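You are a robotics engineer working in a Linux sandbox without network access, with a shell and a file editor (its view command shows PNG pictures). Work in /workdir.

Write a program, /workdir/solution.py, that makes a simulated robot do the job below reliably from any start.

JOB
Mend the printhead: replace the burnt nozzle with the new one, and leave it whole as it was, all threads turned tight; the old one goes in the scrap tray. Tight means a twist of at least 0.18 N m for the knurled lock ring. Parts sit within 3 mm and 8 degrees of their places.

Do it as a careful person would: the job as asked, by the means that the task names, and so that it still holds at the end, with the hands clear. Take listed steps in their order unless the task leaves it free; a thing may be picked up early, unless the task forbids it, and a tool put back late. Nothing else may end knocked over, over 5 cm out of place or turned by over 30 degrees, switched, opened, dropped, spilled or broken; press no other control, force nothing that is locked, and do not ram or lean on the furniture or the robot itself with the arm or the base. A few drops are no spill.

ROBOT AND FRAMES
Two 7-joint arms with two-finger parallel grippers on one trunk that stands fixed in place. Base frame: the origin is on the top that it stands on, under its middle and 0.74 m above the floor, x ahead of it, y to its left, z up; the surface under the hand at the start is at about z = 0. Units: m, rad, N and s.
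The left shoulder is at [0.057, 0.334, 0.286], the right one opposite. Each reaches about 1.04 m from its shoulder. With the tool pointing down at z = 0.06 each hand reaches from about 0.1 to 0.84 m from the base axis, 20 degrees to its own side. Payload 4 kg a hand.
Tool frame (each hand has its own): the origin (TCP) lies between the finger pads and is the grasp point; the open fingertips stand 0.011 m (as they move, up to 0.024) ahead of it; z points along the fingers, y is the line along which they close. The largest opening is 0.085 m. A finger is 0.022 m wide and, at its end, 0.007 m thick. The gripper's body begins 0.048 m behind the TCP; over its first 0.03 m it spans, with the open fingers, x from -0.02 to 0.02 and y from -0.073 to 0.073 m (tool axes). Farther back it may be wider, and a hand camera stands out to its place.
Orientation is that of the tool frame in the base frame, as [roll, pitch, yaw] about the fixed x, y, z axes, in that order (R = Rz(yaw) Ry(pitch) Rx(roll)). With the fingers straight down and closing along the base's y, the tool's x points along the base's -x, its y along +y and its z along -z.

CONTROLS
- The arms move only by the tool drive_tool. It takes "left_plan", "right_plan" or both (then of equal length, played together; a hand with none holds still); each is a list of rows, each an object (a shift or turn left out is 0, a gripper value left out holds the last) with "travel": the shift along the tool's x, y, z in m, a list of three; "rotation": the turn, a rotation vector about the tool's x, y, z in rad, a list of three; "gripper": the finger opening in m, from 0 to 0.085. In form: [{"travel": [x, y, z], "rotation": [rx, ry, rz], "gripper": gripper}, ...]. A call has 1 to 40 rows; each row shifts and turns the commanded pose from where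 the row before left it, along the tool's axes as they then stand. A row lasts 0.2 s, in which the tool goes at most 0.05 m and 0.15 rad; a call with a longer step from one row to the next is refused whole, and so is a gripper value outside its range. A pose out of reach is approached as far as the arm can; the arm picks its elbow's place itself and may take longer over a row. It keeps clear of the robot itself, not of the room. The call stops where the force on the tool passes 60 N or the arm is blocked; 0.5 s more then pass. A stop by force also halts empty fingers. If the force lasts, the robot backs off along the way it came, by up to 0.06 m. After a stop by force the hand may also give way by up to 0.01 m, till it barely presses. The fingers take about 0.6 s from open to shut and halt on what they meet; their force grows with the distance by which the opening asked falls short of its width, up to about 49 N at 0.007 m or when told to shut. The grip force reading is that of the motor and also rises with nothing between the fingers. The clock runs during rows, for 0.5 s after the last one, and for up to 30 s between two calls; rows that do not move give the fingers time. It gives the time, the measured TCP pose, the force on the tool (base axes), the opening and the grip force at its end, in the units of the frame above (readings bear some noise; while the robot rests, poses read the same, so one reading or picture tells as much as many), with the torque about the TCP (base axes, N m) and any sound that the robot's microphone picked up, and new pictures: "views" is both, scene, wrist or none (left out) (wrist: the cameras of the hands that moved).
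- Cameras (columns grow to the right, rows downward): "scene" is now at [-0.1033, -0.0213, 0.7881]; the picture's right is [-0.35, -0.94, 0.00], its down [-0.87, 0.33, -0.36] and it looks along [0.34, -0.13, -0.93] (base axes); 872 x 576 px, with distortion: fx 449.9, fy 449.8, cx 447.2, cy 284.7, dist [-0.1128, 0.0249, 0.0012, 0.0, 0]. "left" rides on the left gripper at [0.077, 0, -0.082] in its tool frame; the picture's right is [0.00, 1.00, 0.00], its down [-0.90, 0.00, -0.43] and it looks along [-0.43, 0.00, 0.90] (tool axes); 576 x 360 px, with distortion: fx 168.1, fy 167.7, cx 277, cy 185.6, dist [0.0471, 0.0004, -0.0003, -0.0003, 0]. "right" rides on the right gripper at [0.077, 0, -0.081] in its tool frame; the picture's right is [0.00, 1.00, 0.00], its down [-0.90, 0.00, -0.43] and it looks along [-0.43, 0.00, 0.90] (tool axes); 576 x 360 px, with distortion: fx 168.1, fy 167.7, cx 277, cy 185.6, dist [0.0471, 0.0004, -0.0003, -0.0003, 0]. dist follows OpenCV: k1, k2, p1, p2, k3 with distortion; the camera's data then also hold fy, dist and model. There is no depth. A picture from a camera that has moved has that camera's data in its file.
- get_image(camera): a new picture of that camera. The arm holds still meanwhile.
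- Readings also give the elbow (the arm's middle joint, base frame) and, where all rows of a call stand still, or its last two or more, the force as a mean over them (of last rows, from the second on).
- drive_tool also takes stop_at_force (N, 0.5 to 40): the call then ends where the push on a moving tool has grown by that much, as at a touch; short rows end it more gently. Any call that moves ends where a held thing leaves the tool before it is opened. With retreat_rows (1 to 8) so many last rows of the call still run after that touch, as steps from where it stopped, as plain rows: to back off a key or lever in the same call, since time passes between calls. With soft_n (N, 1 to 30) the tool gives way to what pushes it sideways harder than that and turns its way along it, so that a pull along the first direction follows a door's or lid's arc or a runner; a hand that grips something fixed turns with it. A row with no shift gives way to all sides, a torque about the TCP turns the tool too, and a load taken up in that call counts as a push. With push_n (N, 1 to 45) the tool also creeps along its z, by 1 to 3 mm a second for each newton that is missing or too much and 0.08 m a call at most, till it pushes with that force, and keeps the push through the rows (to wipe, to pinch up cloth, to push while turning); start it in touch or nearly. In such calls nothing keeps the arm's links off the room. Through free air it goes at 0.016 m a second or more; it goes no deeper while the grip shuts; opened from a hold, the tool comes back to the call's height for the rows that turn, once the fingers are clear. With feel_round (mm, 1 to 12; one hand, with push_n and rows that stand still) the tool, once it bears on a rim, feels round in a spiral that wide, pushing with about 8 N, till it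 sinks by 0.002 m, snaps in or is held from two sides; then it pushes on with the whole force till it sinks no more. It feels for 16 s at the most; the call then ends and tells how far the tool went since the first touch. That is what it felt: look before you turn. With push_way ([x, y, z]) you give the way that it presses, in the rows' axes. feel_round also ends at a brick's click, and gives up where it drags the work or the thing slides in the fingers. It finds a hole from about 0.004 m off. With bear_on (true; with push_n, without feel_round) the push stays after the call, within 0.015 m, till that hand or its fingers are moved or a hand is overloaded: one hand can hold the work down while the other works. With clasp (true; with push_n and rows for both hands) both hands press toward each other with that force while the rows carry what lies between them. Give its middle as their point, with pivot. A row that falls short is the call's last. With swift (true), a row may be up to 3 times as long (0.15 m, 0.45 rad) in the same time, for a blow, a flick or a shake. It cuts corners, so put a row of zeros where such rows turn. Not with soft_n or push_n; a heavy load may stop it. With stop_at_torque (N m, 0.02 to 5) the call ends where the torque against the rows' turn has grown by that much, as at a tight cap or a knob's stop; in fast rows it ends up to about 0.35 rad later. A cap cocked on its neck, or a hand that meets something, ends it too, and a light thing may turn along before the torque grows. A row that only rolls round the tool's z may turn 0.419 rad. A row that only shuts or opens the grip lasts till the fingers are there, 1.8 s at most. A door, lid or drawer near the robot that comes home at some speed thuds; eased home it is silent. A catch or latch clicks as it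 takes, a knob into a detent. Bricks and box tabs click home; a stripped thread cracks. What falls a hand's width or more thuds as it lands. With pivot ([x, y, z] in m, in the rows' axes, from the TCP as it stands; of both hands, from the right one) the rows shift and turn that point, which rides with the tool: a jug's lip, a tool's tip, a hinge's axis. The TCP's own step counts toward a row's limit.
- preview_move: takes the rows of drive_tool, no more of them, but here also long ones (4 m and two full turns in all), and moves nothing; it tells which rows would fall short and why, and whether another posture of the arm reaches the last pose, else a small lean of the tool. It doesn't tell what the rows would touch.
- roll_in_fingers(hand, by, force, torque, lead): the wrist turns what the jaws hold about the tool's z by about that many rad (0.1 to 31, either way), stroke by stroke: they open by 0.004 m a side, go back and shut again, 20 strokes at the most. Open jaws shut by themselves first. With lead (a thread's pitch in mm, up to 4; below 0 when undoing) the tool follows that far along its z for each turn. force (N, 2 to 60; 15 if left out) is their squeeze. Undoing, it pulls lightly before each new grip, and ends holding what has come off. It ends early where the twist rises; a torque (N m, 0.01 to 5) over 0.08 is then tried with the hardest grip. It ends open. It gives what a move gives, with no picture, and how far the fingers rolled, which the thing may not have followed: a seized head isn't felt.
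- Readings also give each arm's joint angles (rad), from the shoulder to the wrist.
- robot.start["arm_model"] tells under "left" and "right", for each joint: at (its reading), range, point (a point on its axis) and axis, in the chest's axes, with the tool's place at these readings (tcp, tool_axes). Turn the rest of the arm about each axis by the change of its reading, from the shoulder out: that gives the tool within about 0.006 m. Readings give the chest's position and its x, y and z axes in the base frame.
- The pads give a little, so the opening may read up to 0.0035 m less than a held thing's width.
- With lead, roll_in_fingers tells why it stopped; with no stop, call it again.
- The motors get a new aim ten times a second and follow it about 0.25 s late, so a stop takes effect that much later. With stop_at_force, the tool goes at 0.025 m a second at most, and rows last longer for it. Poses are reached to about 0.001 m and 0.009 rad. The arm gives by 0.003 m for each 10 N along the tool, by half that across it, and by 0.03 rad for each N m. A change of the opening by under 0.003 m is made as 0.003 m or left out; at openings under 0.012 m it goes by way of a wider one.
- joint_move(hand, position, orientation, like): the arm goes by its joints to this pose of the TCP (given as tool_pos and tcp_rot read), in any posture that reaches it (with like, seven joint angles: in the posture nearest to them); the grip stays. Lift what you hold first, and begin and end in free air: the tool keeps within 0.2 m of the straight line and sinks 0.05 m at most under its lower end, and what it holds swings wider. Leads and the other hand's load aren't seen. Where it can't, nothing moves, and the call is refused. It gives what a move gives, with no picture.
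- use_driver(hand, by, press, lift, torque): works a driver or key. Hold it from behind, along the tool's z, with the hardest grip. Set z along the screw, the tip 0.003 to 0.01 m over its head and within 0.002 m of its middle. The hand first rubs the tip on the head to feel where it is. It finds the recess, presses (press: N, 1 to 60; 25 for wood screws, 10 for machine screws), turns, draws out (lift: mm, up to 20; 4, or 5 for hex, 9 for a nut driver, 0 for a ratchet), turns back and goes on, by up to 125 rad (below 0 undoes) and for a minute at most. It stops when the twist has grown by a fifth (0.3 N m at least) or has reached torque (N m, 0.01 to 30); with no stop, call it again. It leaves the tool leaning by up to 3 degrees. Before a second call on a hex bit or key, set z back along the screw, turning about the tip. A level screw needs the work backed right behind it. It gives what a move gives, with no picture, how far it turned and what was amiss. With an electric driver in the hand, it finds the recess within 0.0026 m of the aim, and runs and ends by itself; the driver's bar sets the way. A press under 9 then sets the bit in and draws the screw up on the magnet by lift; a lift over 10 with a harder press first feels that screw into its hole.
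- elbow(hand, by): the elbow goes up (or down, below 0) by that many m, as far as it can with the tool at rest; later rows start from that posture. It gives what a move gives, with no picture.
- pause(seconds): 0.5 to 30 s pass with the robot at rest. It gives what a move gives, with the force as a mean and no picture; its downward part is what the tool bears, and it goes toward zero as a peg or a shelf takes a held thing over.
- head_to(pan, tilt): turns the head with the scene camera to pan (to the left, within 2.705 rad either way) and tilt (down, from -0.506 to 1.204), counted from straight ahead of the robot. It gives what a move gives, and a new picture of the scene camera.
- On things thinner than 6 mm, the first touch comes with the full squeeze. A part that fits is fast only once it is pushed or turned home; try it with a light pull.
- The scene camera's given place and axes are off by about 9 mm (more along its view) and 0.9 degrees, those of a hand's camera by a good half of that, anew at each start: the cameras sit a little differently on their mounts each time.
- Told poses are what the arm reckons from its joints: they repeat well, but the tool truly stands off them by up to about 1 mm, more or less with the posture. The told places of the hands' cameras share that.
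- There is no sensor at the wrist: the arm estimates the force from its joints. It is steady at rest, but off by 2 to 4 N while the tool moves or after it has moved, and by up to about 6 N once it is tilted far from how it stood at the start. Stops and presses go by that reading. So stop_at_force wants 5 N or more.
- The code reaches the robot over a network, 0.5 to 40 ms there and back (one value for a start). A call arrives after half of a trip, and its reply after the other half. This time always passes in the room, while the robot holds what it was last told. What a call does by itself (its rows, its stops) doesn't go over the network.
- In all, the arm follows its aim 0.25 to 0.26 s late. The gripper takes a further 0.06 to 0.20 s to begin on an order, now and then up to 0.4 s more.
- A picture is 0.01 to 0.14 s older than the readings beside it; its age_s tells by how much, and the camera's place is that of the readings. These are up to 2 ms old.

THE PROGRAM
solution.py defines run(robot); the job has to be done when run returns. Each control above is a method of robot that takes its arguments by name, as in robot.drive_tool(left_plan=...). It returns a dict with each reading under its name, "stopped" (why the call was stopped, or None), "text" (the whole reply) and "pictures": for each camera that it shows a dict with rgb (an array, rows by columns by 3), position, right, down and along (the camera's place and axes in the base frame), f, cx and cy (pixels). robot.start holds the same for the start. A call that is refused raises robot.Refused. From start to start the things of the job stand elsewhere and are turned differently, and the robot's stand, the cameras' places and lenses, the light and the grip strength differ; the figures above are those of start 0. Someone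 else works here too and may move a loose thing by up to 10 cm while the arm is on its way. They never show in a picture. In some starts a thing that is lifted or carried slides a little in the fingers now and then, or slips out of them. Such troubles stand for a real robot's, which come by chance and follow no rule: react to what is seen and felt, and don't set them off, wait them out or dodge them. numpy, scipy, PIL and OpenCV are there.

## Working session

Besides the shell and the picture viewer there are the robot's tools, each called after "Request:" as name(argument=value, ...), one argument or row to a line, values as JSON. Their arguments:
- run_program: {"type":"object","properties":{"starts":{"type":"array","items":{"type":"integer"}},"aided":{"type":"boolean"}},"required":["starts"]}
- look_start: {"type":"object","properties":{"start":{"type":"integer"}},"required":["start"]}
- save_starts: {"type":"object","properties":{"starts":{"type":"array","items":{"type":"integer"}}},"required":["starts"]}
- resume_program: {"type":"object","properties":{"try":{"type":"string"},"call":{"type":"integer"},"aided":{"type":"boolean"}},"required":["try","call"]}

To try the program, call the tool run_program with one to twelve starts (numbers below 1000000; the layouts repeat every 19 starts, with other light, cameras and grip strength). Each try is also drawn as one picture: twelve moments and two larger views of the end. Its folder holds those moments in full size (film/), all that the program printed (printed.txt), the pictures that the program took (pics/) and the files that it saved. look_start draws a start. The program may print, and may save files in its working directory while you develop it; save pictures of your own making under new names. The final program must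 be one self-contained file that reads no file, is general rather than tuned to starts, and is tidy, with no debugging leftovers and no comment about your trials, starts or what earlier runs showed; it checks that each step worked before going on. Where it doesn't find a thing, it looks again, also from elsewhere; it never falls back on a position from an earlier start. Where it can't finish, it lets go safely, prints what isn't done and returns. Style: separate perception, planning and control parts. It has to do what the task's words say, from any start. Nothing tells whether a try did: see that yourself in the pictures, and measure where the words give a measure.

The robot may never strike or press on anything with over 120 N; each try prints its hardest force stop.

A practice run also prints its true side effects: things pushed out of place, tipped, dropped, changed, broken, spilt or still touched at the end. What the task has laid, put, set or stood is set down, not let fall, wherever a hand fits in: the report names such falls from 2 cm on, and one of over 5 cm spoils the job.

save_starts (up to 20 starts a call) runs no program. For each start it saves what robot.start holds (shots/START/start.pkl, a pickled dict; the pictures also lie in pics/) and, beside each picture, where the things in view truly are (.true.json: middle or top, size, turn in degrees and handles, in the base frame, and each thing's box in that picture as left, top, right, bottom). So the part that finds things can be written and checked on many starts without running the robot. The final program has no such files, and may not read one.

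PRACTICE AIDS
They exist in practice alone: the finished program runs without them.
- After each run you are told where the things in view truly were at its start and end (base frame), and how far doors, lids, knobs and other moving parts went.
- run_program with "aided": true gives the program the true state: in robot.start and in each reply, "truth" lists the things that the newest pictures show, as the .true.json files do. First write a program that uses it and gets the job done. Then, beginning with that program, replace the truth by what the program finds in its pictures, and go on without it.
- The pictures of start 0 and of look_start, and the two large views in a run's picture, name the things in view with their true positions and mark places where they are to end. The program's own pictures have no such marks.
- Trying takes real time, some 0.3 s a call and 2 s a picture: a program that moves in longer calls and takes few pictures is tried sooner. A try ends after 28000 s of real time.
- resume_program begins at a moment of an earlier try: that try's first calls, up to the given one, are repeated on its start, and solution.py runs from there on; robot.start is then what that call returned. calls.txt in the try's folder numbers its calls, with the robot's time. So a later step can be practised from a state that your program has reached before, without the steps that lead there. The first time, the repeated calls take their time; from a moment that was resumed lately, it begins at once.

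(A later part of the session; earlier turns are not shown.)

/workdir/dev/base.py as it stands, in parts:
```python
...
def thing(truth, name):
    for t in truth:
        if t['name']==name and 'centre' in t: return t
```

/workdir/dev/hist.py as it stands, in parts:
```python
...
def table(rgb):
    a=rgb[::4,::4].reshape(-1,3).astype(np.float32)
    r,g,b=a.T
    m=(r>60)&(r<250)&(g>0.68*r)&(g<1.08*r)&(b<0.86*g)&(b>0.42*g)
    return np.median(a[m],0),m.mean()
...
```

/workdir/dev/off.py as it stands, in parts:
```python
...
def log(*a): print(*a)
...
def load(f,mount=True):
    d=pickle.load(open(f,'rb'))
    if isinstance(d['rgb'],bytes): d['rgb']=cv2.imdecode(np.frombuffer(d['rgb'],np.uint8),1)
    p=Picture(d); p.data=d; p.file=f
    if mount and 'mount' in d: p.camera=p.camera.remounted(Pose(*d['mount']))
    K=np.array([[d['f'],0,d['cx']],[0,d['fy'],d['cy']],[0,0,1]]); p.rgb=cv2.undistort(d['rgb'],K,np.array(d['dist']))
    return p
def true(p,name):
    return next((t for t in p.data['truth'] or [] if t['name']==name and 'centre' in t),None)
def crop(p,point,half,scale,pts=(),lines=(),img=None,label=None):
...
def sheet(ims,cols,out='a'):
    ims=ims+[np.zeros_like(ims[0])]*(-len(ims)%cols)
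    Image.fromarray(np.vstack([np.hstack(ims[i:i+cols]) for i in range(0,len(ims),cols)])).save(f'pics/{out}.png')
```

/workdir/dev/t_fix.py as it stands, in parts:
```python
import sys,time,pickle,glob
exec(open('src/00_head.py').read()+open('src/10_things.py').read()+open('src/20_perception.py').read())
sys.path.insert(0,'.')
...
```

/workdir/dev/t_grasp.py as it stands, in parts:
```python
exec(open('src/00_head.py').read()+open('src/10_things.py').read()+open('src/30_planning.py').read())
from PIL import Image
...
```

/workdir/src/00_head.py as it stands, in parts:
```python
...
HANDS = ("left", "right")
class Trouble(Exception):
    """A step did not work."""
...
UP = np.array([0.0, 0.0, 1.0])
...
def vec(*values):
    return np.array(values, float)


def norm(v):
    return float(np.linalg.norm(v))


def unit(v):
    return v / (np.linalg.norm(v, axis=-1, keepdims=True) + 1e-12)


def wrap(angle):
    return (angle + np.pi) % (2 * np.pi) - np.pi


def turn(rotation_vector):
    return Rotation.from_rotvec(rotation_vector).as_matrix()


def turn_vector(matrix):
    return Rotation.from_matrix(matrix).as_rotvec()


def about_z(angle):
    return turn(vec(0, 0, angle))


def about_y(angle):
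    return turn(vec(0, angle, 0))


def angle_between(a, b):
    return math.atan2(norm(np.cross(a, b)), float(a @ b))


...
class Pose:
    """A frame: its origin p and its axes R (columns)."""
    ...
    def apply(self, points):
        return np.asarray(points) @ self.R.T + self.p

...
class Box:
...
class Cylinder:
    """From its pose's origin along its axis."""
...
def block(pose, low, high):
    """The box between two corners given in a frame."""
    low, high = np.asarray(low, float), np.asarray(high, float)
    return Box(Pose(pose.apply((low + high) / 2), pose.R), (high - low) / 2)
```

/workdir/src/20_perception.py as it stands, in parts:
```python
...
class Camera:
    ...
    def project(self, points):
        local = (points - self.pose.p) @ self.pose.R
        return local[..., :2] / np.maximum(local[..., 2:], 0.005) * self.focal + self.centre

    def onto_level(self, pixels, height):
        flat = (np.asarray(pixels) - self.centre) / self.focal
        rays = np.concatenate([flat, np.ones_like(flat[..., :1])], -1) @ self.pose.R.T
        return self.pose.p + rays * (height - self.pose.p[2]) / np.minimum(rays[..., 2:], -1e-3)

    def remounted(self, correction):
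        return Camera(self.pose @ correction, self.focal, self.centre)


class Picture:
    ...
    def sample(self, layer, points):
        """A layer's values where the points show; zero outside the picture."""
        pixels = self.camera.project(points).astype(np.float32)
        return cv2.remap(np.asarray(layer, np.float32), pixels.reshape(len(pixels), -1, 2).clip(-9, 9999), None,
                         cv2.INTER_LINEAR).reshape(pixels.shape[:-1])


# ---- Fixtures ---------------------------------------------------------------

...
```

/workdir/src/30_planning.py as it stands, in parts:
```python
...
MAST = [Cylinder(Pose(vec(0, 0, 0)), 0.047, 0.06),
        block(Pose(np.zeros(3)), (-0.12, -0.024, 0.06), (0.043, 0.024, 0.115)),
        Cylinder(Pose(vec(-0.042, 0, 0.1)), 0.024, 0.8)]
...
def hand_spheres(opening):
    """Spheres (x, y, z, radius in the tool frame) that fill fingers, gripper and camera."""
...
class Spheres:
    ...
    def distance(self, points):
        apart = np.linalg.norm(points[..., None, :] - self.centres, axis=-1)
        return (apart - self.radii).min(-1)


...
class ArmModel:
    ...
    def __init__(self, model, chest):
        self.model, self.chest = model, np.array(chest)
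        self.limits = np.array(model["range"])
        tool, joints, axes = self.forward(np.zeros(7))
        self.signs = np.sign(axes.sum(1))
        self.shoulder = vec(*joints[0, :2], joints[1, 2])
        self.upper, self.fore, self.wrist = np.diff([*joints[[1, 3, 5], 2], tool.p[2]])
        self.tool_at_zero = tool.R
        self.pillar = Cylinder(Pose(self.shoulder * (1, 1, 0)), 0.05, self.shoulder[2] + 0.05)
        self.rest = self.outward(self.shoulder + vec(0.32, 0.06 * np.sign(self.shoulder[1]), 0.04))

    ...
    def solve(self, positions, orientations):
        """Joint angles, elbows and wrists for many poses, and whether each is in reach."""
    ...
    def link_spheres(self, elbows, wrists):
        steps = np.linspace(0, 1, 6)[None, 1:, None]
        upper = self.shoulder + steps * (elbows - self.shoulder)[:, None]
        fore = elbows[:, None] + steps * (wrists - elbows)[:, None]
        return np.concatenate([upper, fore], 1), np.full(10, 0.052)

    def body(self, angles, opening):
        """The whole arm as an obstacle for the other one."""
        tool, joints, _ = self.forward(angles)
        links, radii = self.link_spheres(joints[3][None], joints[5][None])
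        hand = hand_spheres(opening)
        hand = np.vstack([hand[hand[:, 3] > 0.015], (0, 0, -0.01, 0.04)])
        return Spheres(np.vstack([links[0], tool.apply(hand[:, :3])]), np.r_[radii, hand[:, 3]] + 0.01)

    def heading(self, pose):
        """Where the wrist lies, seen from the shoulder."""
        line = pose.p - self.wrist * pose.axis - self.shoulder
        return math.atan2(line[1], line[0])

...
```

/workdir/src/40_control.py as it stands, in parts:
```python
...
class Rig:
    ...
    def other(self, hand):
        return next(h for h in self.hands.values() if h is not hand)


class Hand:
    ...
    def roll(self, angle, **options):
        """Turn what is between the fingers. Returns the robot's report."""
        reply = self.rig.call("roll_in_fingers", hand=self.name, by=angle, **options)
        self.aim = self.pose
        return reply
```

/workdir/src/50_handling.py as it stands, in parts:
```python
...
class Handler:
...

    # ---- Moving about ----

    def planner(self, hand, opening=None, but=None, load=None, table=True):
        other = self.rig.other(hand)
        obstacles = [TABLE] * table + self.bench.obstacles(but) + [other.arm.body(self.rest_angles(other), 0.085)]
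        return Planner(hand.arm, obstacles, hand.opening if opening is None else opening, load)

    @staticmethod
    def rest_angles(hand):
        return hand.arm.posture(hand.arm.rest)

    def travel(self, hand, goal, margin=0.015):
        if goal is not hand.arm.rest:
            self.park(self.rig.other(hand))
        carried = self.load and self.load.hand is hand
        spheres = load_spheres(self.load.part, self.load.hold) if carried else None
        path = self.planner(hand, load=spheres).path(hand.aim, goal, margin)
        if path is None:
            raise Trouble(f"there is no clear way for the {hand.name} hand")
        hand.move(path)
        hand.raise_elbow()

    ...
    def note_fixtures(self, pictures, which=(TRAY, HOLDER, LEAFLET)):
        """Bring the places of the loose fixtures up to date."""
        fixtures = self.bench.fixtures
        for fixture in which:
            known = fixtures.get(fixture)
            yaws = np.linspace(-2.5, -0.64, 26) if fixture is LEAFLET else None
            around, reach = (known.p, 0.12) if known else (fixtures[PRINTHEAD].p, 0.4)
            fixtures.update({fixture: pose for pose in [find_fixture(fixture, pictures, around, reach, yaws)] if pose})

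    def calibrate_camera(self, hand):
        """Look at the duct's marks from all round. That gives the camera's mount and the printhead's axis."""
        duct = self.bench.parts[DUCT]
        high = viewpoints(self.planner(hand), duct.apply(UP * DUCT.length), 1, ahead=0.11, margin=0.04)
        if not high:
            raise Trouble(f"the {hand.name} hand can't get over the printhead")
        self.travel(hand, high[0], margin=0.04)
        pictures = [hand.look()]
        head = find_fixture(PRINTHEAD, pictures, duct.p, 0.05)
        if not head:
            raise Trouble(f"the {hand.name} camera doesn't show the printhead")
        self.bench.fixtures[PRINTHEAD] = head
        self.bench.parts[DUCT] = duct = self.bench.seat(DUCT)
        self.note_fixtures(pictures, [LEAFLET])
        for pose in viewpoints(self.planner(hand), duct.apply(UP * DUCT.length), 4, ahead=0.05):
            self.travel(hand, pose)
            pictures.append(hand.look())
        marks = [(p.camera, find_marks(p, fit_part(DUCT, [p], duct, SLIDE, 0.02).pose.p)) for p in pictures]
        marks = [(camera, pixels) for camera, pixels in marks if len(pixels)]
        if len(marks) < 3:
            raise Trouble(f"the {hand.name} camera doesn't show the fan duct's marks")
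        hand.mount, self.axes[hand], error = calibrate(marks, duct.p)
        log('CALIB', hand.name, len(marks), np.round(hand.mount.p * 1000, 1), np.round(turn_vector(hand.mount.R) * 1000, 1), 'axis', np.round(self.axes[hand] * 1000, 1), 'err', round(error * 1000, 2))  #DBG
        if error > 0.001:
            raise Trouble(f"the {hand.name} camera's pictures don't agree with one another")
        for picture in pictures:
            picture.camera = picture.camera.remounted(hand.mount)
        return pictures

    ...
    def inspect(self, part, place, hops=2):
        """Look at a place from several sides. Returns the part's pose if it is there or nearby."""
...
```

View /workdir/pics/a.png

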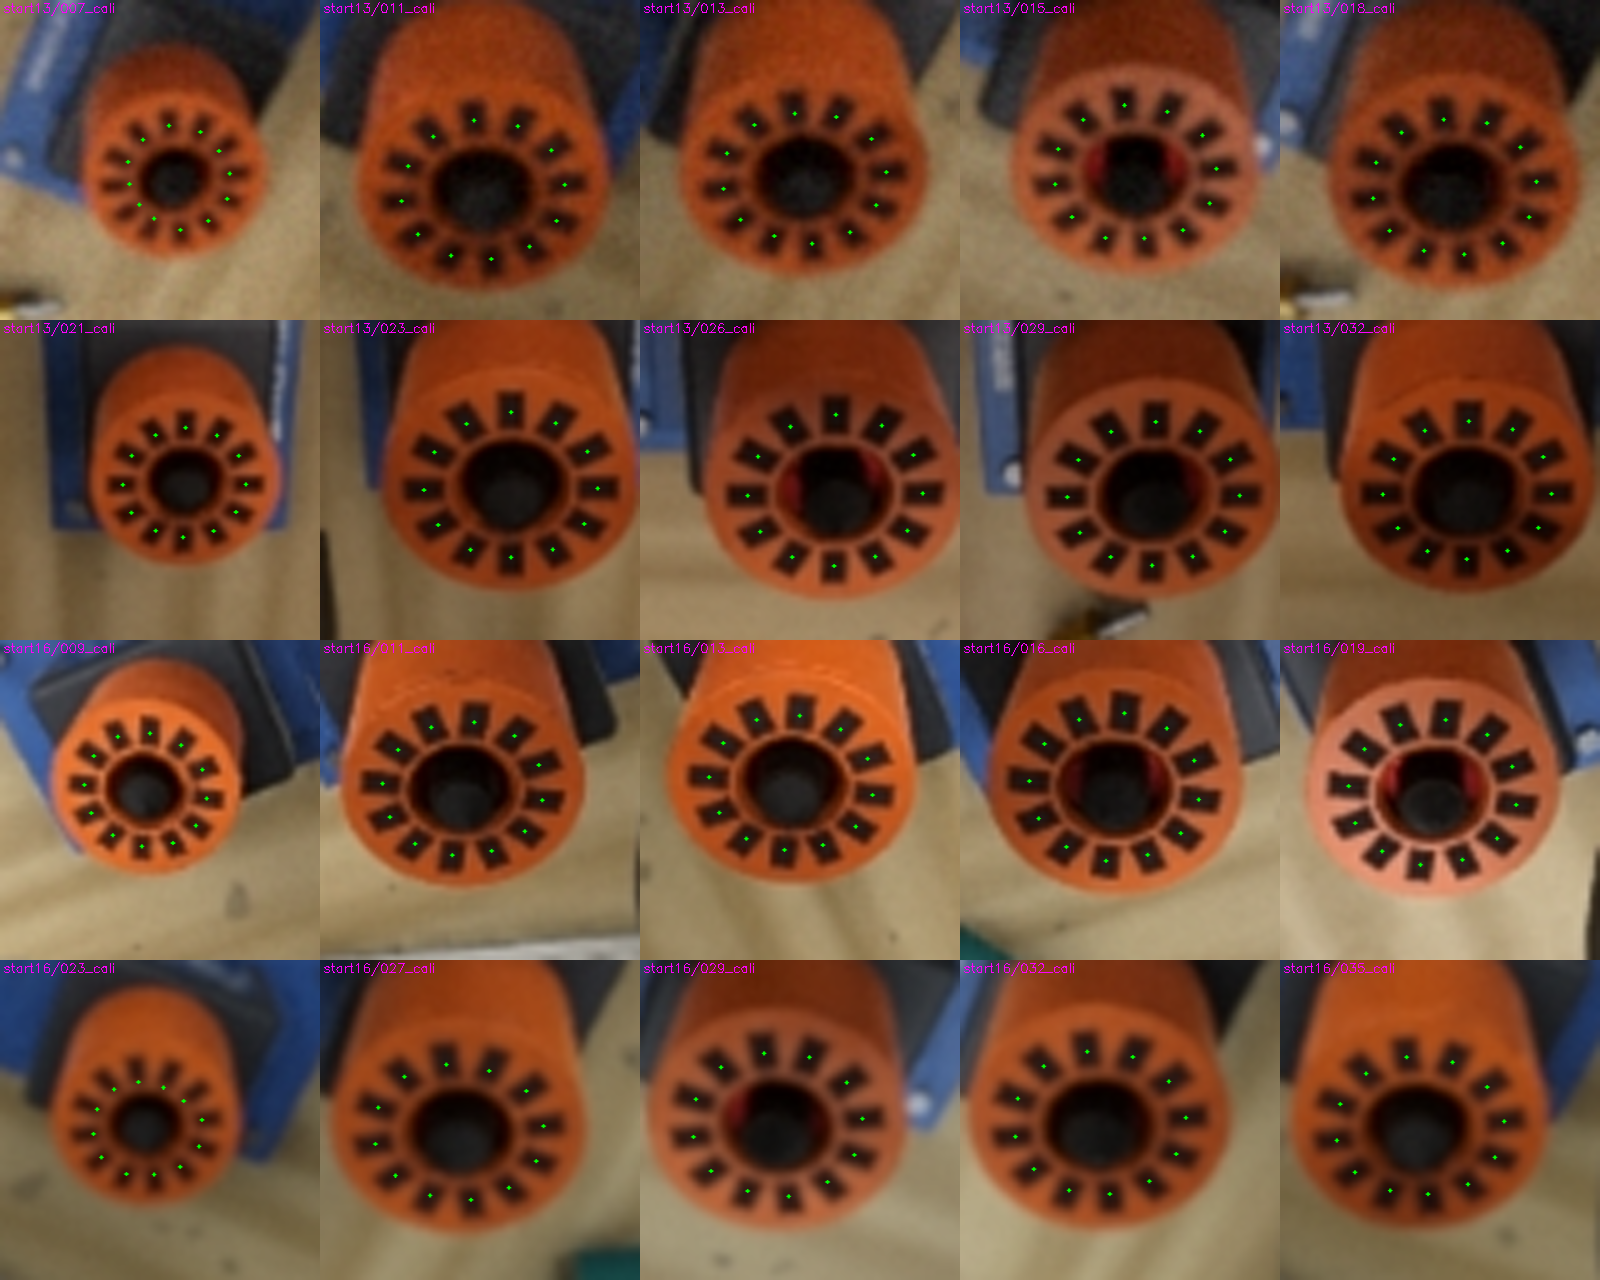

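```bash
cd /workdir && cat > src/10_things.py <<'EOF'
# ============================================================================
# The things of the job
# ============================================================================


def circle(radius, z, count):
    angles = np.arange(count) * 2 * np.pi / count
    return np.stack([radius * np.cos(angles), radius * np.sin(angles), np.full(count, z)], 1)


def rectangle(half_x, half_y, z, count=6):
    steps = np.linspace(-1, 1, count)
    return np.array([(x * half_x, y * half_y, z) for x in steps for y in steps if max(abs(x), abs(y)) == 1])


def upright_box(half_x, half_y, height, x=0.0, y=0.0):
    return Box(Pose(vec(x, y, height / 2)), vec(half_x, half_y, height / 2))


@dataclass(frozen=True, eq=False)
class Part:
    """A round part. Its frame lies in the middle of its foot, with z along its axis."""
    name: str
    colour: str
    profile: tuple       # the stretches (z0, r0, z1, r1) that show in its colour
    width: float         # where it is gripped
    reach: float         # the fingertips stay this far above its foot
    seat: float          # the height of its foot on the printhead
    depth: float         # how far it goes up till it is clear of the printhead
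    lying_tilt: float = np.pi / 2

    @property
    def length(self):
        return self.profile[-1][2]

    @property
    def radius(self):
        return max(stretch[1] for stretch in self.profile)

    @property
    def middle(self):
        """The middle of what shows in its colour."""
        return UP * (self.profile[0][0] + self.length) / 2

    def hulls(self):
        return [np.vstack([circle(r0, z0, 20), circle(r1, z1, 20)]) for z0, r0, z1, r1 in self.profile]

    def body(self, pose):
        return Cylinder(pose, self.radius, self.length)

    def resting(self, place, heading=None):
        """Its pose on the table, with its middle over a place: upright, or lying towards a heading."""
        R = np.eye(3) if heading is None else about_z(heading) @ about_y(self.lying_tilt)
        lowest = 0.0 if heading is None else (np.vstack(self.hulls()) @ R.T)[:, 2].min()
        return Pose(vec(*(place - R @ self.middle)[:2], -lowest), R)


@dataclass(frozen=True, eq=False)
class Fixture:
    """A thing that stands on the table. Its frame lies on the table, with x along its long side.

    It is known either as a box of one colour or by probes: points at which a picture shows given colours."""
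    name: str
    boxes: tuple         # the room that it takes
    colour: str = ""
    size: tuple = ()
    probes: tuple = ()
    yaws: tuple = (0.0, np.pi)

    @property
    def middle(self):
        return UP * self.size[2] / 2

    def hulls(self):
        return [np.vstack([rectangle(self.size[0] / 2, self.size[1] / 2, z, 2) for z in (0, self.size[2])])]

    def bodies(self, pose):
        return [Box(pose @ box.pose, box.half) for box in self.boxes]


NOZZLE = dict(profile=((0.020, 0.0085, 0.023, 0.0085), (0.023, 0.006, 0.039, 0.006), (0.039, 0.004, 0.045, 0.001)),
              width=0.012, reach=0.0245, seat=0.0745, depth=0.028, lying_tilt=math.radians(98))
NEW = Part("new nozzle", "gold", **NOZZLE)
BURNT = Part("burnt nozzle", "black", **NOZZLE)
RING = Part("lock ring", "red", ((0, 0.015, 0.013, 0.015),), width=0.03, reach=0.002, seat=0.0875, depth=0.04)
DUCT = Part("fan duct", "orange", ((0, 0.023, 0.042, 0.023),), width=0.046, reach=0.0175, seat=0.066, depth=0.061)
DUCT_TOP = DUCT.seat + DUCT.length
DUCT_MARKS = 12

PRINTHEAD = Fixture(
    "printhead", (upright_box(0.065, 0.045, 0.008), upright_box(0.045, 0.027, 0.066), upright_box(0.01, 0.01, 0.094)),
    probes=(("blue", rectangle(0.058, 0.038, 0.006)), ("wood", rectangle(0.075, 0.055, 0.0)),
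            ("orange", circle(0.02, DUCT_TOP - 0.002, 12))))
TRAY = Fixture(
    "scrap tray", (upright_box(0.06, 0.045, 0.004), *(upright_box(0.002, 0.045, 0.025, x=x) for x in (-0.058, 0.058)),
                   *(upright_box(0.06, 0.002, 0.025, y=y) for y in (-0.043, 0.043))),
    colour="gold", size=(0.12, 0.09, 0.025))
HOLDER = Fixture("nozzle holder", (upright_box(0.032, 0.025, 0.028),), colour="teal", size=(0.064, 0.05, 0.028))
SHEET = Pose(np.zeros(3), turn(vec(-0.47, 0, 0)))
LEAFLET = Fixture(
    "leaflet", (block(SHEET, (-0.21, 0, 0), (0.21, 0.03, 0.3)), upright_box(0.21, 0.06, 0.15, y=0.14)),
    probes=(("grey", SHEET.apply([(x, 0, 0.012) for x in np.linspace(-0.2, 0.2, 17)])),
            ("grey", SHEET.apply([(x, 0, z) for x in (-0.2, 0.2) for z in np.linspace(0.02, 0.12, 6)])),
            ("wood", np.array([(x, -0.012, 0) for x in np.linspace(-0.2, 0.2, 17)])),
            ("wood", SHEET.apply([(x, 0, z) for x in (-0.222, 0.222) for z in np.linspace(0, 0.06, 5)]))),
    yaws=(-2.7, -0.4))


EOF
python3 - <<'EOF'
s=open('src/20_perception.py').read()
a=s.index('# ---- Fixtures')
s=s[:a]+'''# ---- Outlines ---------------------------------------------------------------

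def coverage(outlines, pixels, softness):
    """How far each pixel lies within the convex hulls of these sets of picture points."""
    depth = np.full(len(pixels), -np.inf)
    for outline in outlines:
        hull = outline[cv2.convexHull(outline.astype(np.float32), returnPoints=False)[:, 0]]
        inward = unit((np.roll(hull, -1, 0) - hull)[:, ::-1] * (-1, 1))
        depth = np.maximum(depth, (pixels @ inward.T - (hull * inward).sum(1)).min(1))
    return 0.5 + 0.5 * np.tanh(depth / (2 * softness))


class Patch:
    """The pixels of one picture round the place where a thing is thought to be."""

    def __init__(self, picture, thing, centre, margin):
        self.camera, self.hulls = picture.camera, thing.hulls()
        spread = np.linalg.norm(np.vstack(self.hulls) - thing.middle, axis=1).max() + margin
        corners = self.camera.project(centre + circle(1.1 * spread, 0, 12) @ self.camera.pose.R.T)
        low, high = np.clip([corners.min(0), corners.max(0)], 0, picture.size).astype(int)
        self.stride = max(1, int((high - low).max()) // 45)
        window = np.s_[low[1]:high[1]:self.stride, low[0]:high[0]:self.stride]
        self.pixels = np.mgrid[window][::-1].reshape(2, -1).T.astype(float)
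        self.shown = picture.colours[thing.colour][window].ravel()
        telling = (self.shown + picture.colours["wood"][window].ravel()).clip(0.3, 1)
        self.weights = telling * np.maximum(~picture.hidden[window].ravel(), self.shown)

    def drawn(self, pose):
        outlines = [self.camera.project(pose.apply(hull)) for hull in self.hulls]
        return coverage(outlines, self.pixels, 0.45 * self.stride)

    def misfit(self, pose):
        return self.weights * (self.drawn(pose) - self.shown)

    def overlap(self, pose):
        drawn = self.drawn(pose)
        return vec(self.weights @ np.minimum(drawn, self.shown), self.weights @ np.maximum(drawn, self.shown),
                   drawn.sum())


@dataclass
class Sighting:
    pose: Pose
    agreement: float     # the share of outline and colour that coincide


SLIDE = np.eye(6)[:2]
SLIDE_AND_TURN = np.eye(6)[[0, 1, 5]]
ANY_WAY = np.eye(6)


def fit_outline(thing, pictures, guess, freedoms, margin=0.008):
    """Move the thing's outline onto its colour. Freedoms are rows of (shift, turn) in base axes."""
    centre = guess.apply(thing.middle)
    patches = [patch for patch in (Patch(p, thing, centre, margin) for p in pictures) if len(patch.pixels)]
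    if not patches:
        return Sighting(guess, 0.0)

    def moved(amounts):
        motion = amounts @ freedoms
        R = turn(motion[3:] * 0.05) @ guess.R
        return Pose(centre + motion[:3] * 0.001 - R @ thing.middle, R)

    def misfit(amounts):
        return np.concatenate([*(patch.misfit(moved(amounts)) for patch in patches), 0.05 * amounts])

    def slopes(amounts):
        here = misfit(amounts)
        return np.stack([(misfit(amounts + step) - here) / 0.05 for step in 0.05 * np.eye(len(amounts))], 1)

    pose = moved(least_squares(misfit, np.zeros(len(freedoms)), slopes, x_scale=2.0, ftol=1e-4, max_nfev=25).x)
    both, either, drawn = sum(patch.overlap(pose) for patch in patches)
    return Sighting(pose, both / max(either, 0.5 * drawn, 1e-6))


def best_of(sightings):
    return max(sightings, key=lambda sighting: sighting.agreement)


def blobs(picture, thing, ignored=()):
    """The middles of patches of the thing's colour and size, likeliest first, but none on ignored bodies."""
    mask = (picture.colours[thing.colour] > 0.5).astype(np.uint8)
    _, _, stats, centres = cv2.connectedComponentsWithStats(mask)
    camera, points, found = picture.camera, np.vstack(thing.hulls()) - thing.middle, []
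    for area, pixel in zip(stats[1:, cv2.CC_STAT_AREA], centres[1:]):
        if area >= 6:
            outline = camera.project(camera.onto_level(pixel, thing.middle[2]) + points).astype(np.float32)
            size = area / max(cv2.contourArea(cv2.convexHull(outline)), 1e-3)
            sight = np.linspace(camera.pose.p, camera.onto_level(pixel, 0.0), 200)
            if 0.15 < size < 4 and all(body.distance(sight).min() > 0.002 for body in ignored):
                found.append((abs(math.log(size)), pixel))
    return [pixel for _, pixel in sorted(found, key=lambda entry: entry[0])]


def triangulate(cameras, pixels):
    rays = [unit(camera.onto_level(pixel, -1.0) - camera.pose.p) for camera, pixel in zip(cameras, pixels)]
    across = [np.eye(3) - np.outer(ray, ray) for ray in rays]
    return np.linalg.solve(sum(across), sum(a @ camera.pose.p for a, camera in zip(across, cameras)))


def find_pose(part, pictures, place):
    """The part's pose, however it stands or lies, with its middle near a place."""
    turns = [np.eye(3)] + [about_z(k * np.pi / 6) @ about_y(part.lying_tilt) for k in range(12)]
    upright, *lying = [Pose(place - R @ part.middle, R) for R in turns]
    patches = [Patch(picture, part, place, 0.004) for picture in pictures]
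    lying.sort(key=lambda pose: sum((patch.misfit(pose) ** 2).sum() for patch in patches))
    free = best_of(fit_outline(part, pictures, guess, ANY_WAY) for guess in [upright] + lying[:3])
    middle, axis = free.pose.apply(part.middle), free.pose.axis
    if free.pose.tilt < np.pi / 4:
        rest = fit_outline(part, pictures, part.resting(middle), SLIDE)
    else:
        rest = fit_outline(part, pictures, part.resting(middle, math.atan2(axis[1], axis[0])), SLIDE_AND_TURN)
    log('   pose', part.name, 'free', np.round(middle, 4), round(math.degrees(free.pose.tilt), 1), round(free.agreement, 3), 'rest', np.round(rest.pose.apply(part.middle), 4), round(rest.agreement, 3))  #DBG
    near = norm(rest.pose.apply(part.middle) - middle) < 0.003 and angle_between(rest.pose.axis, axis) < 0.25
    return rest if near and rest.agreement > free.agreement - 0.06 else free


# ---- Fixtures ---------------------------------------------------------------

def probe_scores(fixture, pictures, places, yaw):
    """How well the pictures show the fixture at each place (0 to 1)."""
    scores = []
    for colour, probes in fixture.probes:
        points = places[:, None] + probes @ about_z(yaw).T
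        shown = sum(p.sample(p.colours[colour], points).mean(1) for p in pictures)
        in_view = sum(p.sample(~p.hidden, points).mean(1) for p in pictures)
        scores.append(shown / np.maximum(in_view, 0.6))
    return np.prod(scores, 0) ** (1 / len(scores))


def grid(centre, reach, step):
    offsets = np.arange(-reach, reach + step / 2, step)
    return np.array([(centre[0] + x, centre[1] + y, 0) for x in offsets for y in offsets])


def find_by_probes(fixture, pictures, around, reach):
    places, yaws = grid(around, reach, 0.011), np.arange(*fixture.yaws, 0.09)
    scores = np.array([probe_scores(fixture, pictures, places, yaw) for yaw in yaws])
    yaw, place = np.unravel_index(scores.argmax(), scores.shape)
    places, yaws = grid(places[place], 0.016, 0.002), yaws[yaw] + np.linspace(-0.12, 0.12, 17)
    scores = np.array([probe_scores(fixture, pictures, places, yaw) for yaw in yaws])
    weights = np.maximum(scores - 0.93 * scores.max(), 0) + 1e-12
    pose = Pose(np.average(places, 0, weights.sum(0)), about_z(np.average(yaws, 0, weights.sum(1))))
    return Sighting(pose, scores.max())


def find_by_outline(fixture, pictures, around, reach):
    places = [picture.camera.onto_level(pixel, fixture.middle[2]) - fixture.middle
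              for picture in pictures for pixel in blobs(picture, fixture)[:2]]
    places = np.array([place for place in places if np.abs(place - around)[:2].max() < reach] or [around])
    place = places[np.linalg.norm(places - places[:, None], axis=2).sum(1).argmin()]
    return best_of(fit_outline(fixture, pictures, Pose(place, about_z(yaw)), SLIDE_AND_TURN, 0.015)
                   for yaw in (0.0, np.pi / 3, -np.pi / 3))


def find_fixture(fixture, pictures, around, reach):
    """The fixture's pose within reach of a place, or None."""
    sighting = (find_by_probes if fixture.probes else find_by_outline)(fixture, pictures, around, reach)
    log('   fixture', fixture.name, len(pictures), round(sighting.agreement, 2), np.round(sighting.pose.p[:2], 3))  #DBG
    return sighting.pose if sighting.agreement > 0.6 else None


# ---- The duct's marks, and the hands' cameras -------------------------------

def find_marks(picture, around):
    """The middle and the turn of the wheel of dark marks on the duct's top near a point, or None."""
    wheel = np.vstack([circle(radius, around[2], 6 * DUCT_MARKS) for radius in (0.0135, 0.015, 0.0165)])
    wave = np.exp(1j * DUCT_MARKS * np.arctan2(wheel[:, 1], wheel[:, 0])) / len(wheel)
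    darkness = -np.log(picture.brightness + 0.1)
    for reach, step in ((0.006, 0.0006), (0.0006, 0.00005)):
        places = grid(around, reach, step)
        response = picture.sample(darkness, places[:, None] + wheel) @ wave
        best = np.abs(response).argmax()
        around = places[best] + UP * around[2]
    return Pose(around, about_z(np.angle(response[best]) / DUCT_MARKS)) if abs(response[best]) > 0.05 else None


def calibrate(cameras, pixels, around):
    """From told cameras and the pixels of the duct's top: their true mount, the printhead's axis and the error."""
    def mount(x):
        return Pose(x[:3] * 0.004, turn(x[3:6] * 0.007))

    def errors(x):
        places = [camera.remounted(mount(x)).onto_level(pixel, DUCT_TOP) for camera, pixel in zip(cameras, pixels)]
        return np.r_[x[:6], (np.array(places) - around)[:, :2].ravel() * 1000 - np.tile(x[6:], len(places))]

    weights = np.r_[np.ones(6), np.full(2 * len(cameras), 3.0)]
    x = least_squares(lambda x: weights * errors(x), np.zeros(8)).x
    return mount(x), vec(*(around[:2] + x[6:] / 1000), 0), np.abs(errors(x)[6:]).max() / 1000


'''
open('src/20_perception.py','w').write(s)
s=open('src/50_handling.py').read()
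a=s.index('        marks = [(p.camera'); b=s.index("        log('CALIB'")
s=s[:a]+'''        cameras, pixels = [], []
        for picture in pictures:
            marks = find_marks(picture, fit_outline(DUCT, [picture], duct, SLIDE, 0.02).pose.p + UP * DUCT.length)
            if marks:
                cameras.append(picture.camera)
                pixels.append(picture.camera.project(marks.p))
                self.marks_turn = marks.R
        if len(cameras) < 3:
            raise Trouble(f"the {hand.name} camera doesn't show the fan duct's marks")
        hand.mount, self.axes[hand], error = calibrate(cameras, pixels, duct.p)
'''+s[b:].replace("len(marks), np","len(cameras), np")
s=s.replace('''            yaws = np.linspace(-2.5, -0.64, 26) if fixture is LEAFLET else None
''','').replace("around, reach, yaws)","around, reach)")
s=s.replace("[other.arm.body(self.rest_angles(other), 0.085)]","other.arm.resting_bodies()")
a=s.index('    @staticmethod\n    def rest_angles'); b=s.index('    def travel')
s=s[:a]+s[b:]
open('src/50_handling.py','w').write(s)
s=open('src/30_planning.py').read()
a=s.index('    def body(self, angles'); b=s.index('    def heading(')
s=s[:a]+'''    def resting_bodies(self):
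        """The arm at rest, as obstacles for the other one."""
        _, elbows, wrists, _ = self.solve(self.rest.p[None], self.rest.R[None])
        links, radii = self.link_spheres(elbows, wrists)
        hand = hand_spheres(0.085)
        hand = np.vstack([hand[hand[:, 3] > 0.015], (0, 0, -0.01, 0.04)])
        return [self.pillar, Spheres(np.vstack([links[0], self.rest.apply(hand[:, :3])]), np.r_[radii, hand[:, 3]] + 0.01)]

'''+s[b:]
s=s.replace("Cylinder(Pose(self.shoulder * (1, 1, 0)), 0.05,","Cylinder(Pose(self.shoulder * (1, 1, 0)), 0.055,")
open('src/30_planning.py','w').write(s)
EOF
cat > dev/t_cal.py <<'EOF'
exec(open('/workdir/dev/off.py').read())
ims=[]
for run in sorted(glob.glob(sys.argv[1])):
    P=[load(f,False) for f in sorted(glob.glob(run+'/*calibrate_camera.pkl'))]
    T=np.array(next(filter(None,(true(p,'fan duct') for p in P)))['centre'])*(1,1,0); duct=Pose(T+UP*DUCT.seat)
    M={}
    for cam in HANDS:
        ps=[p for p in P if p.data['cam']==cam]
        mk=[find_marks(p,fit_outline(DUCT,[p],duct,SLIDE,0.02).pose.p+UP*DUCT.length) for p in ps]
        m,a,e=calibrate([p.camera for p in ps],[p.camera.project(k.p) for p,k in zip(ps,mk)],duct.p); M[cam]=m
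        print(run,cam,np.round(m.p*1000,1),np.round(turn_vector(m.R)*1000,1),np.round((a-T)*1000,1),round(e*1000,2),[round(math.degrees(turn_vector(k.R)[2]),1) for k in mk])
        for p in ps: p.camera=p.camera.remounted(m)
    for f,n in ((TRAY,'scrap tray'),(HOLDER,'nozzle holder')):
        t=next(filter(None,(true(p,n) for p in P)),None); t0=time.time()
        if t:
            q=find_fixture(f,P,np.array(t['centre'])+(0.02,0.02,0),0.12)
            if q: print('     ',n,np.round((q.p-t['centre'])[:2]*1000,1),round(math.degrees(wrap((turn_vector(q.R)[2]-math.radians(t['yaw']))*2)/2)),round(time.time()-t0,1))
    I=[load(f,False) for f in sorted(glob.glob(run+'/*inspect.pkl'))]
    for p in I: p.camera=p.camera.remounted(M[p.data['cam']])
    if len(I)>1:
        t=true(I[0],'new nozzle'); c=np.array(t['centre']); t0=time.time()
        px=[min(blobs(p,NEW),key=lambda q:norm(q-p.camera.project(c))) for p in I]
        s=find_pose(NEW,I,triangulate([p.camera for p in I],px))
        print('      NEW',np.round((s.pose.apply(UP*0.0225)-c)*1000,1),round(math.degrees(s.pose.tilt),1),t['tilt'],round(time.time()-t0,1))
        for p in I:
            L=[p.camera.project(s.pose.apply(h)) for h in NEW.hulls()]
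            ims+=[crop(p,s.pose.apply(NEW.middle),26,6,lines=L),crop(p,s.pose.apply(NEW.middle),26,6,lines=L,img=np.dstack([p.colours['gold'],p.colours['wood']*0.4,p.hidden]).__mul__(255).astype(np.uint8))]
sheet(ims[:24],6)
EOF
python3 dev/t_cal.py 'runs/012_*'
```

```text
runs/012_start11 left [-3.7  0.5  2.8] [-2.4 -2.2  0.1] [-1.6  1.2  0. ] 0.23 [0.0, 0.0, 0.1, 0.1, 0.0]
runs/012_start11 right [-0.  -1.6  2.4] [-0.3  3.7  2. ] [-0.6  0.6  0. ] 0.26 [0.2, 0.2, 0.2, 0.3, 0.4]
   fixture scrap tray 10 0.76 [ 0.189 -0.327]
      scrap tray [-0.6 -1.6] 0 0.4
   fixture nozzle holder 10 0.86 [0.169 0.108]
      nozzle holder [-1.1  2.8] 1 0.7Traceback (most recent call last):
  File "/workdir/dev/t_cal.py", line 22, in <module>
    px=[min(blobs(p,NEW),key=lambda q:norm(q-p.camera.project(c))) for p in I]
        ~~~^^^^^^^^^^^^^^^^^^^^^^^^^^^^^^^^^^^^^^^^^^^^^^^^^^^^^^^
ValueError: min() iterable argument is empty
```

View /workdir/pics/a.png

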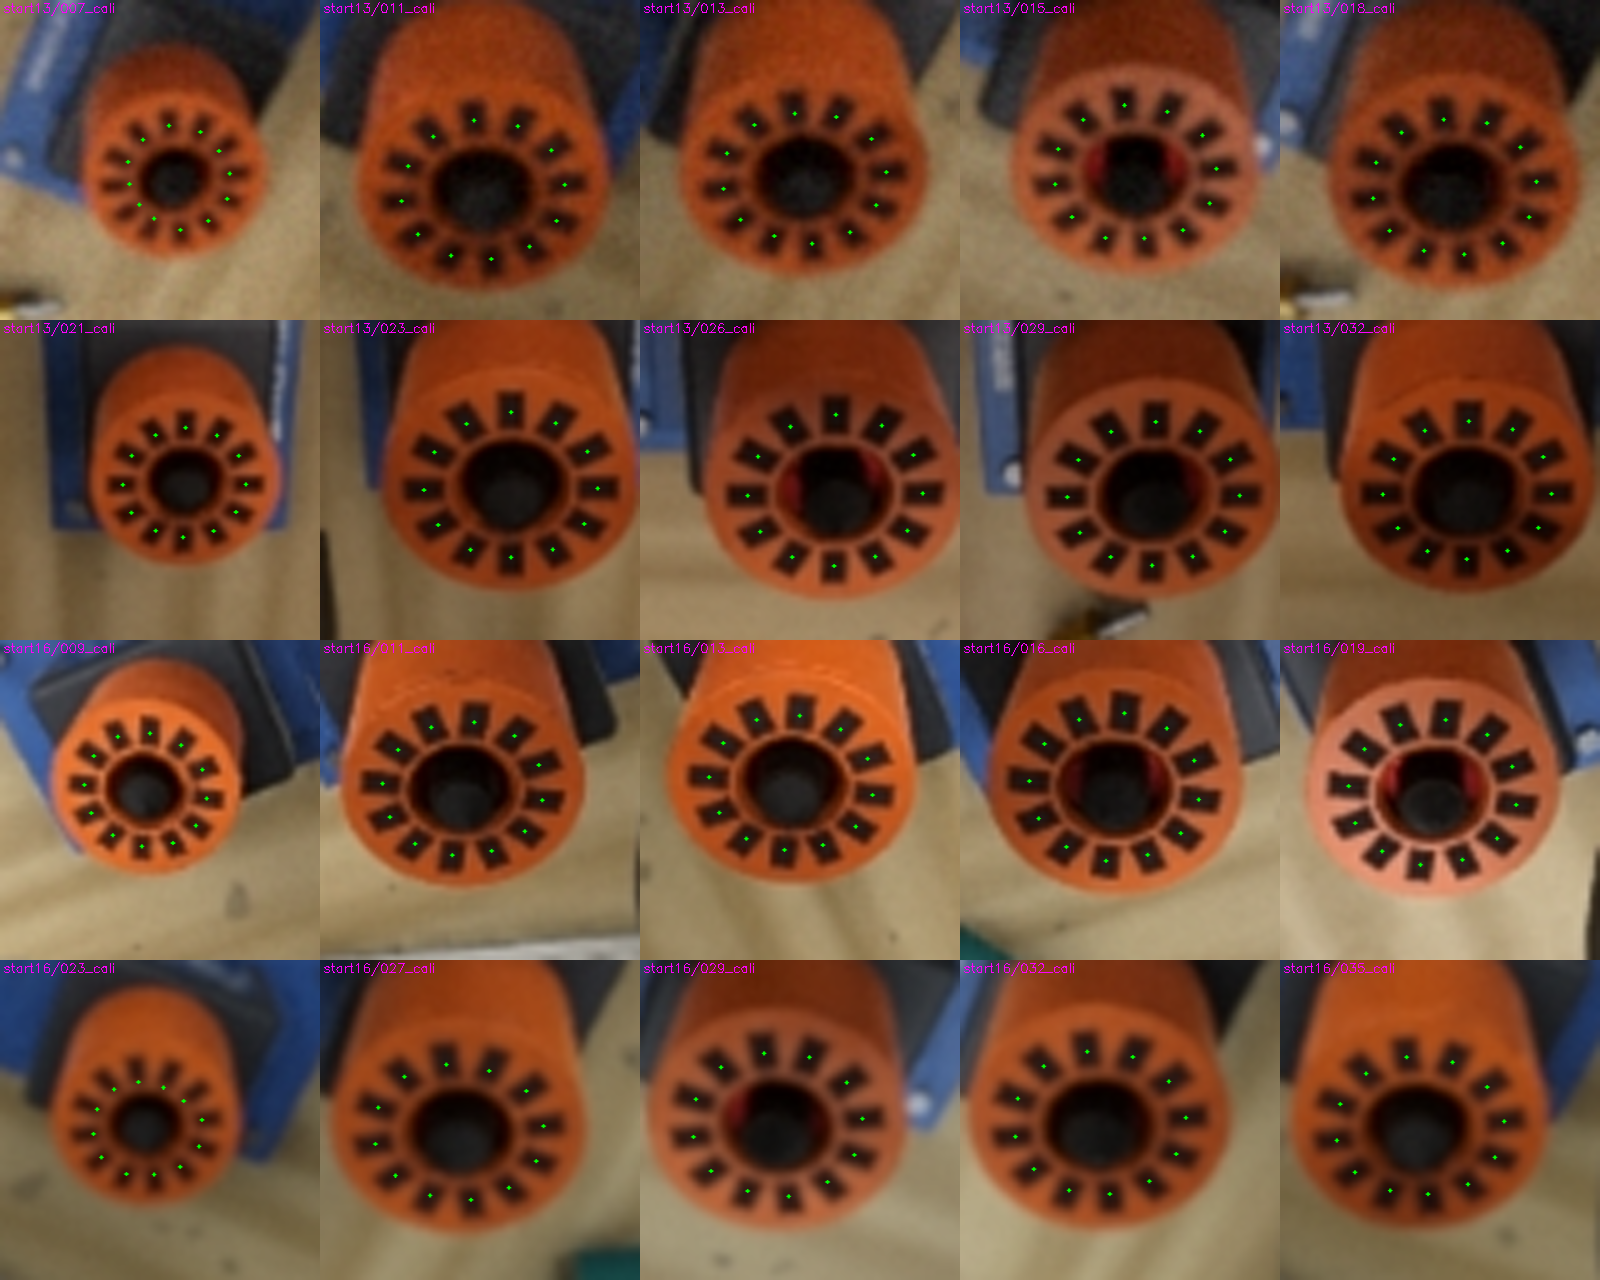

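```bash
cd /workdir && sed -i 's/px=\[min(blobs(p,NEW),key=lambda q:norm(q-p.camera.project(c))) for p in I\]/px=[min(blobs(p,NEW),key=lambda q:norm(q-p.camera.project(c)),default=p.camera.project(c+UP*0.01)) for p in I]/' dev/t_cal.py && python3 dev/t_cal.py 'runs/012_*' | grep -v fixture
```

```text
runs/012_start11 left [-3.7  0.5  2.8] [-2.4 -2.2  0.1] [-1.6  1.2  0. ] 0.23 [0.0, 0.0, 0.1, 0.1, 0.0]
runs/012_start11 right [-0.  -1.6  2.4] [-0.3  3.7  2. ] [-0.6  0.6  0. ] 0.26 [0.2, 0.2, 0.2, 0.3, 0.4]
      scrap tray [-0.6 -1.6] 0 0.3
      nozzle holder [-1.1  2.8] 1 0.6
   pose new nozzle free [0.074  0.0643 0.0321] 2.5 0.818 rest [0.0739 0.0643 0.0325] 0.814
      NEW [-1.1  1.3 -0.5] 0.0 0 1.3
runs/012_start13 left [-1.  -3.8  1.1] [ 1.5 -1.2 -0.1] [ 1.7 -0.4  0. ] 0.09 [-0.5, -0.6, -0.6, -0.6, -0.6]
runs/012_start13 right [-5.1 -1.8  2.7] [-1.9 -2.7  0.6] [ 0.1 -0.7  0. ] 0.19 [0.4, 0.3, 0.3, 0.4, 0.3]
      scrap tray [ 0.9 -3.1] -1 0.5
      nozzle holder [1.5 2.5] 0 0.8
   pose new nozzle free [ 0.2713 -0.0113  0.006 ] 91.3 0.762 rest [ 0.2712 -0.0114  0.0071] 0.747
      NEW [-0.9 -0.5  0.5] 98.0 98 1.0
runs/012_start16 left [1.8 2.  4. ] [-3.8  1.9 -1.3] [-0.5 -1.1  0. ] 0.23 [0.2, 0.2, 0.2, 0.2, 0.1]
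runs/012_start16 right [ 3.6 -1.3  3.7] [-2.5  4.4  0.5] [-0.2  0.3  0. ] 0.26 [-0.0, 0.1, -0.0, -0.1, -0.0]
      scrap tray [ 1.2 -0.7] 0 0.6
      nozzle holder [-0.9 -0.2] 1 0.7
   pose new nozzle free [0.2136 0.1146 0.0386] 2.4 0.861 rest [0.2142 0.1147 0.0325] 0.701
      NEW [-0.4 -1.8 -2.4] 2.4 0 1.3
runs/012_start2 left [-3.5 -0.4 -3.5] [ 4.9 -2.1 -0.2] [1.1 0.7 0. ] 0.23 [0.1, 0.0, 0.0, 0.0, 0.1]
runs/012_start2 right [ 0.9  3.1 10.2] [-7.6 -3.8 -2.5] [ 0.6 -0.3  0. ] 0.4 [-0.1, -0.2, -0.2, -0.1, -0.3]
      scrap tray [ 1.6 -1.5] -1 0.4
      nozzle holder [0.1 1.3] 1 0.5
```

View /workdir/pics/a.png

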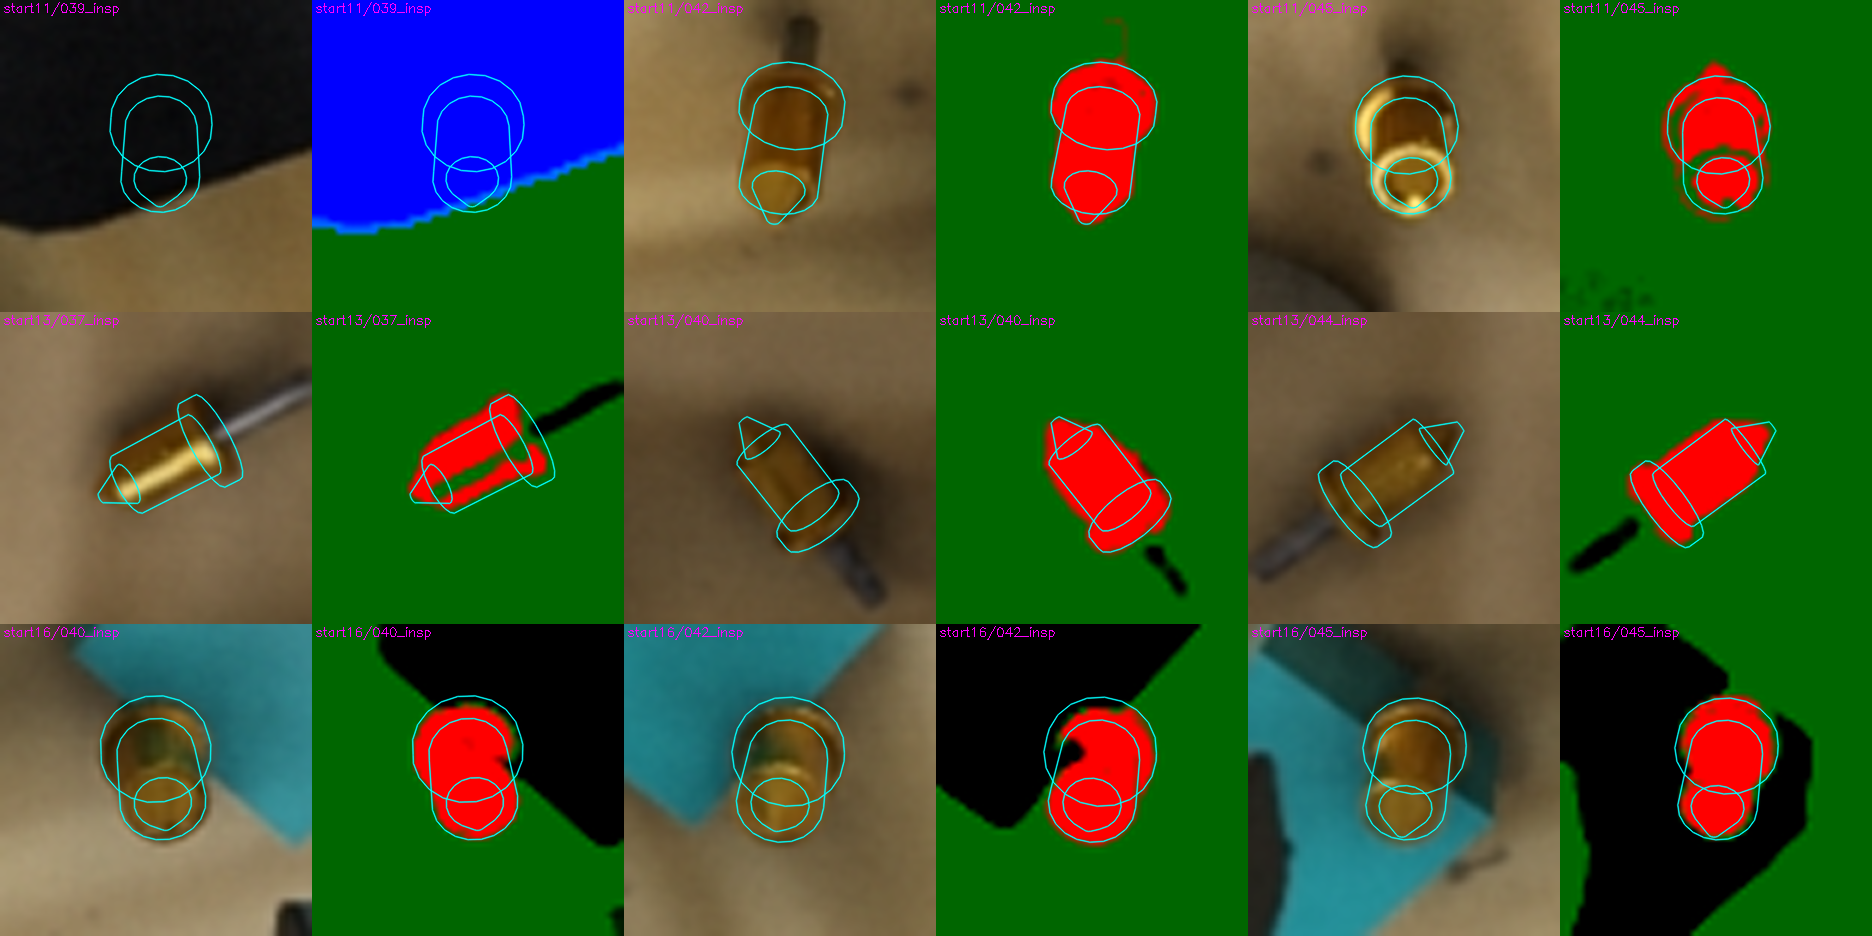

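```bash
cd /workdir && cat > dev/t_mast.py <<'EOF'
exec(open('/workdir/dev/off.py').read())
ims=[]
P=Pose(vec(0.19,-0.085,0),about_z(-np.pi/2))
for f in ['runs/012_start11/039_inspect.pkl','runs/012_start11/042_inspect.pkl','runs/012_start11/045_inspect.pkl']+sorted(glob.glob('runs/012_start11/*calib*'))[1:4]:
    p=load(f,False); p.camera=p.camera.remounted(Pose(vec(-.0037,.0005,.0028),turn(vec(-.0024,-.0022,0))) if p.data['cam']=='left' else Pose(vec(0,-.0016,.0024)))
    a=(255*(p.rgb/255.)**0.6).astype(np.uint8)
    for b in MAST+PRINTHEAD.bodies(P):
        if isinstance(b,Box):
            C=np.array(list(itertools.product((-1,1),repeat=3))); E=[np.linspace(b.pose.apply(c*b.half),b.pose.apply(d*b.half),30) for c in C for d in C if np.abs(c-d).sum()==2]
        else: E=[b.pose.apply(circle(b.radius,z,60)) for z in (0,b.length)]
        for e in E:
            e=e[(e-p.camera.pose.p)@p.camera.pose.axis>0.02]
            if len(e)>1: cv2.polylines(a,[p.camera.project(e).astype(np.int32)],False,(0,255,0),1)
    print(p.camera.pose.p); ims.append(a)
sheet(ims,3)
EOF
python3 dev/t_mast.py
```

```text
[ 0.04165448 -0.01087638  0.16969221]
[0.17505546 0.00738779 0.13684104]
[0.09744413 0.14087986 0.16949446]
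[ 0.12655542 -0.02448338  0.23948069]
[ 0.13257949 -0.1377372   0.23916978]
[ 0.24564863 -0.132517    0.23918259]
```

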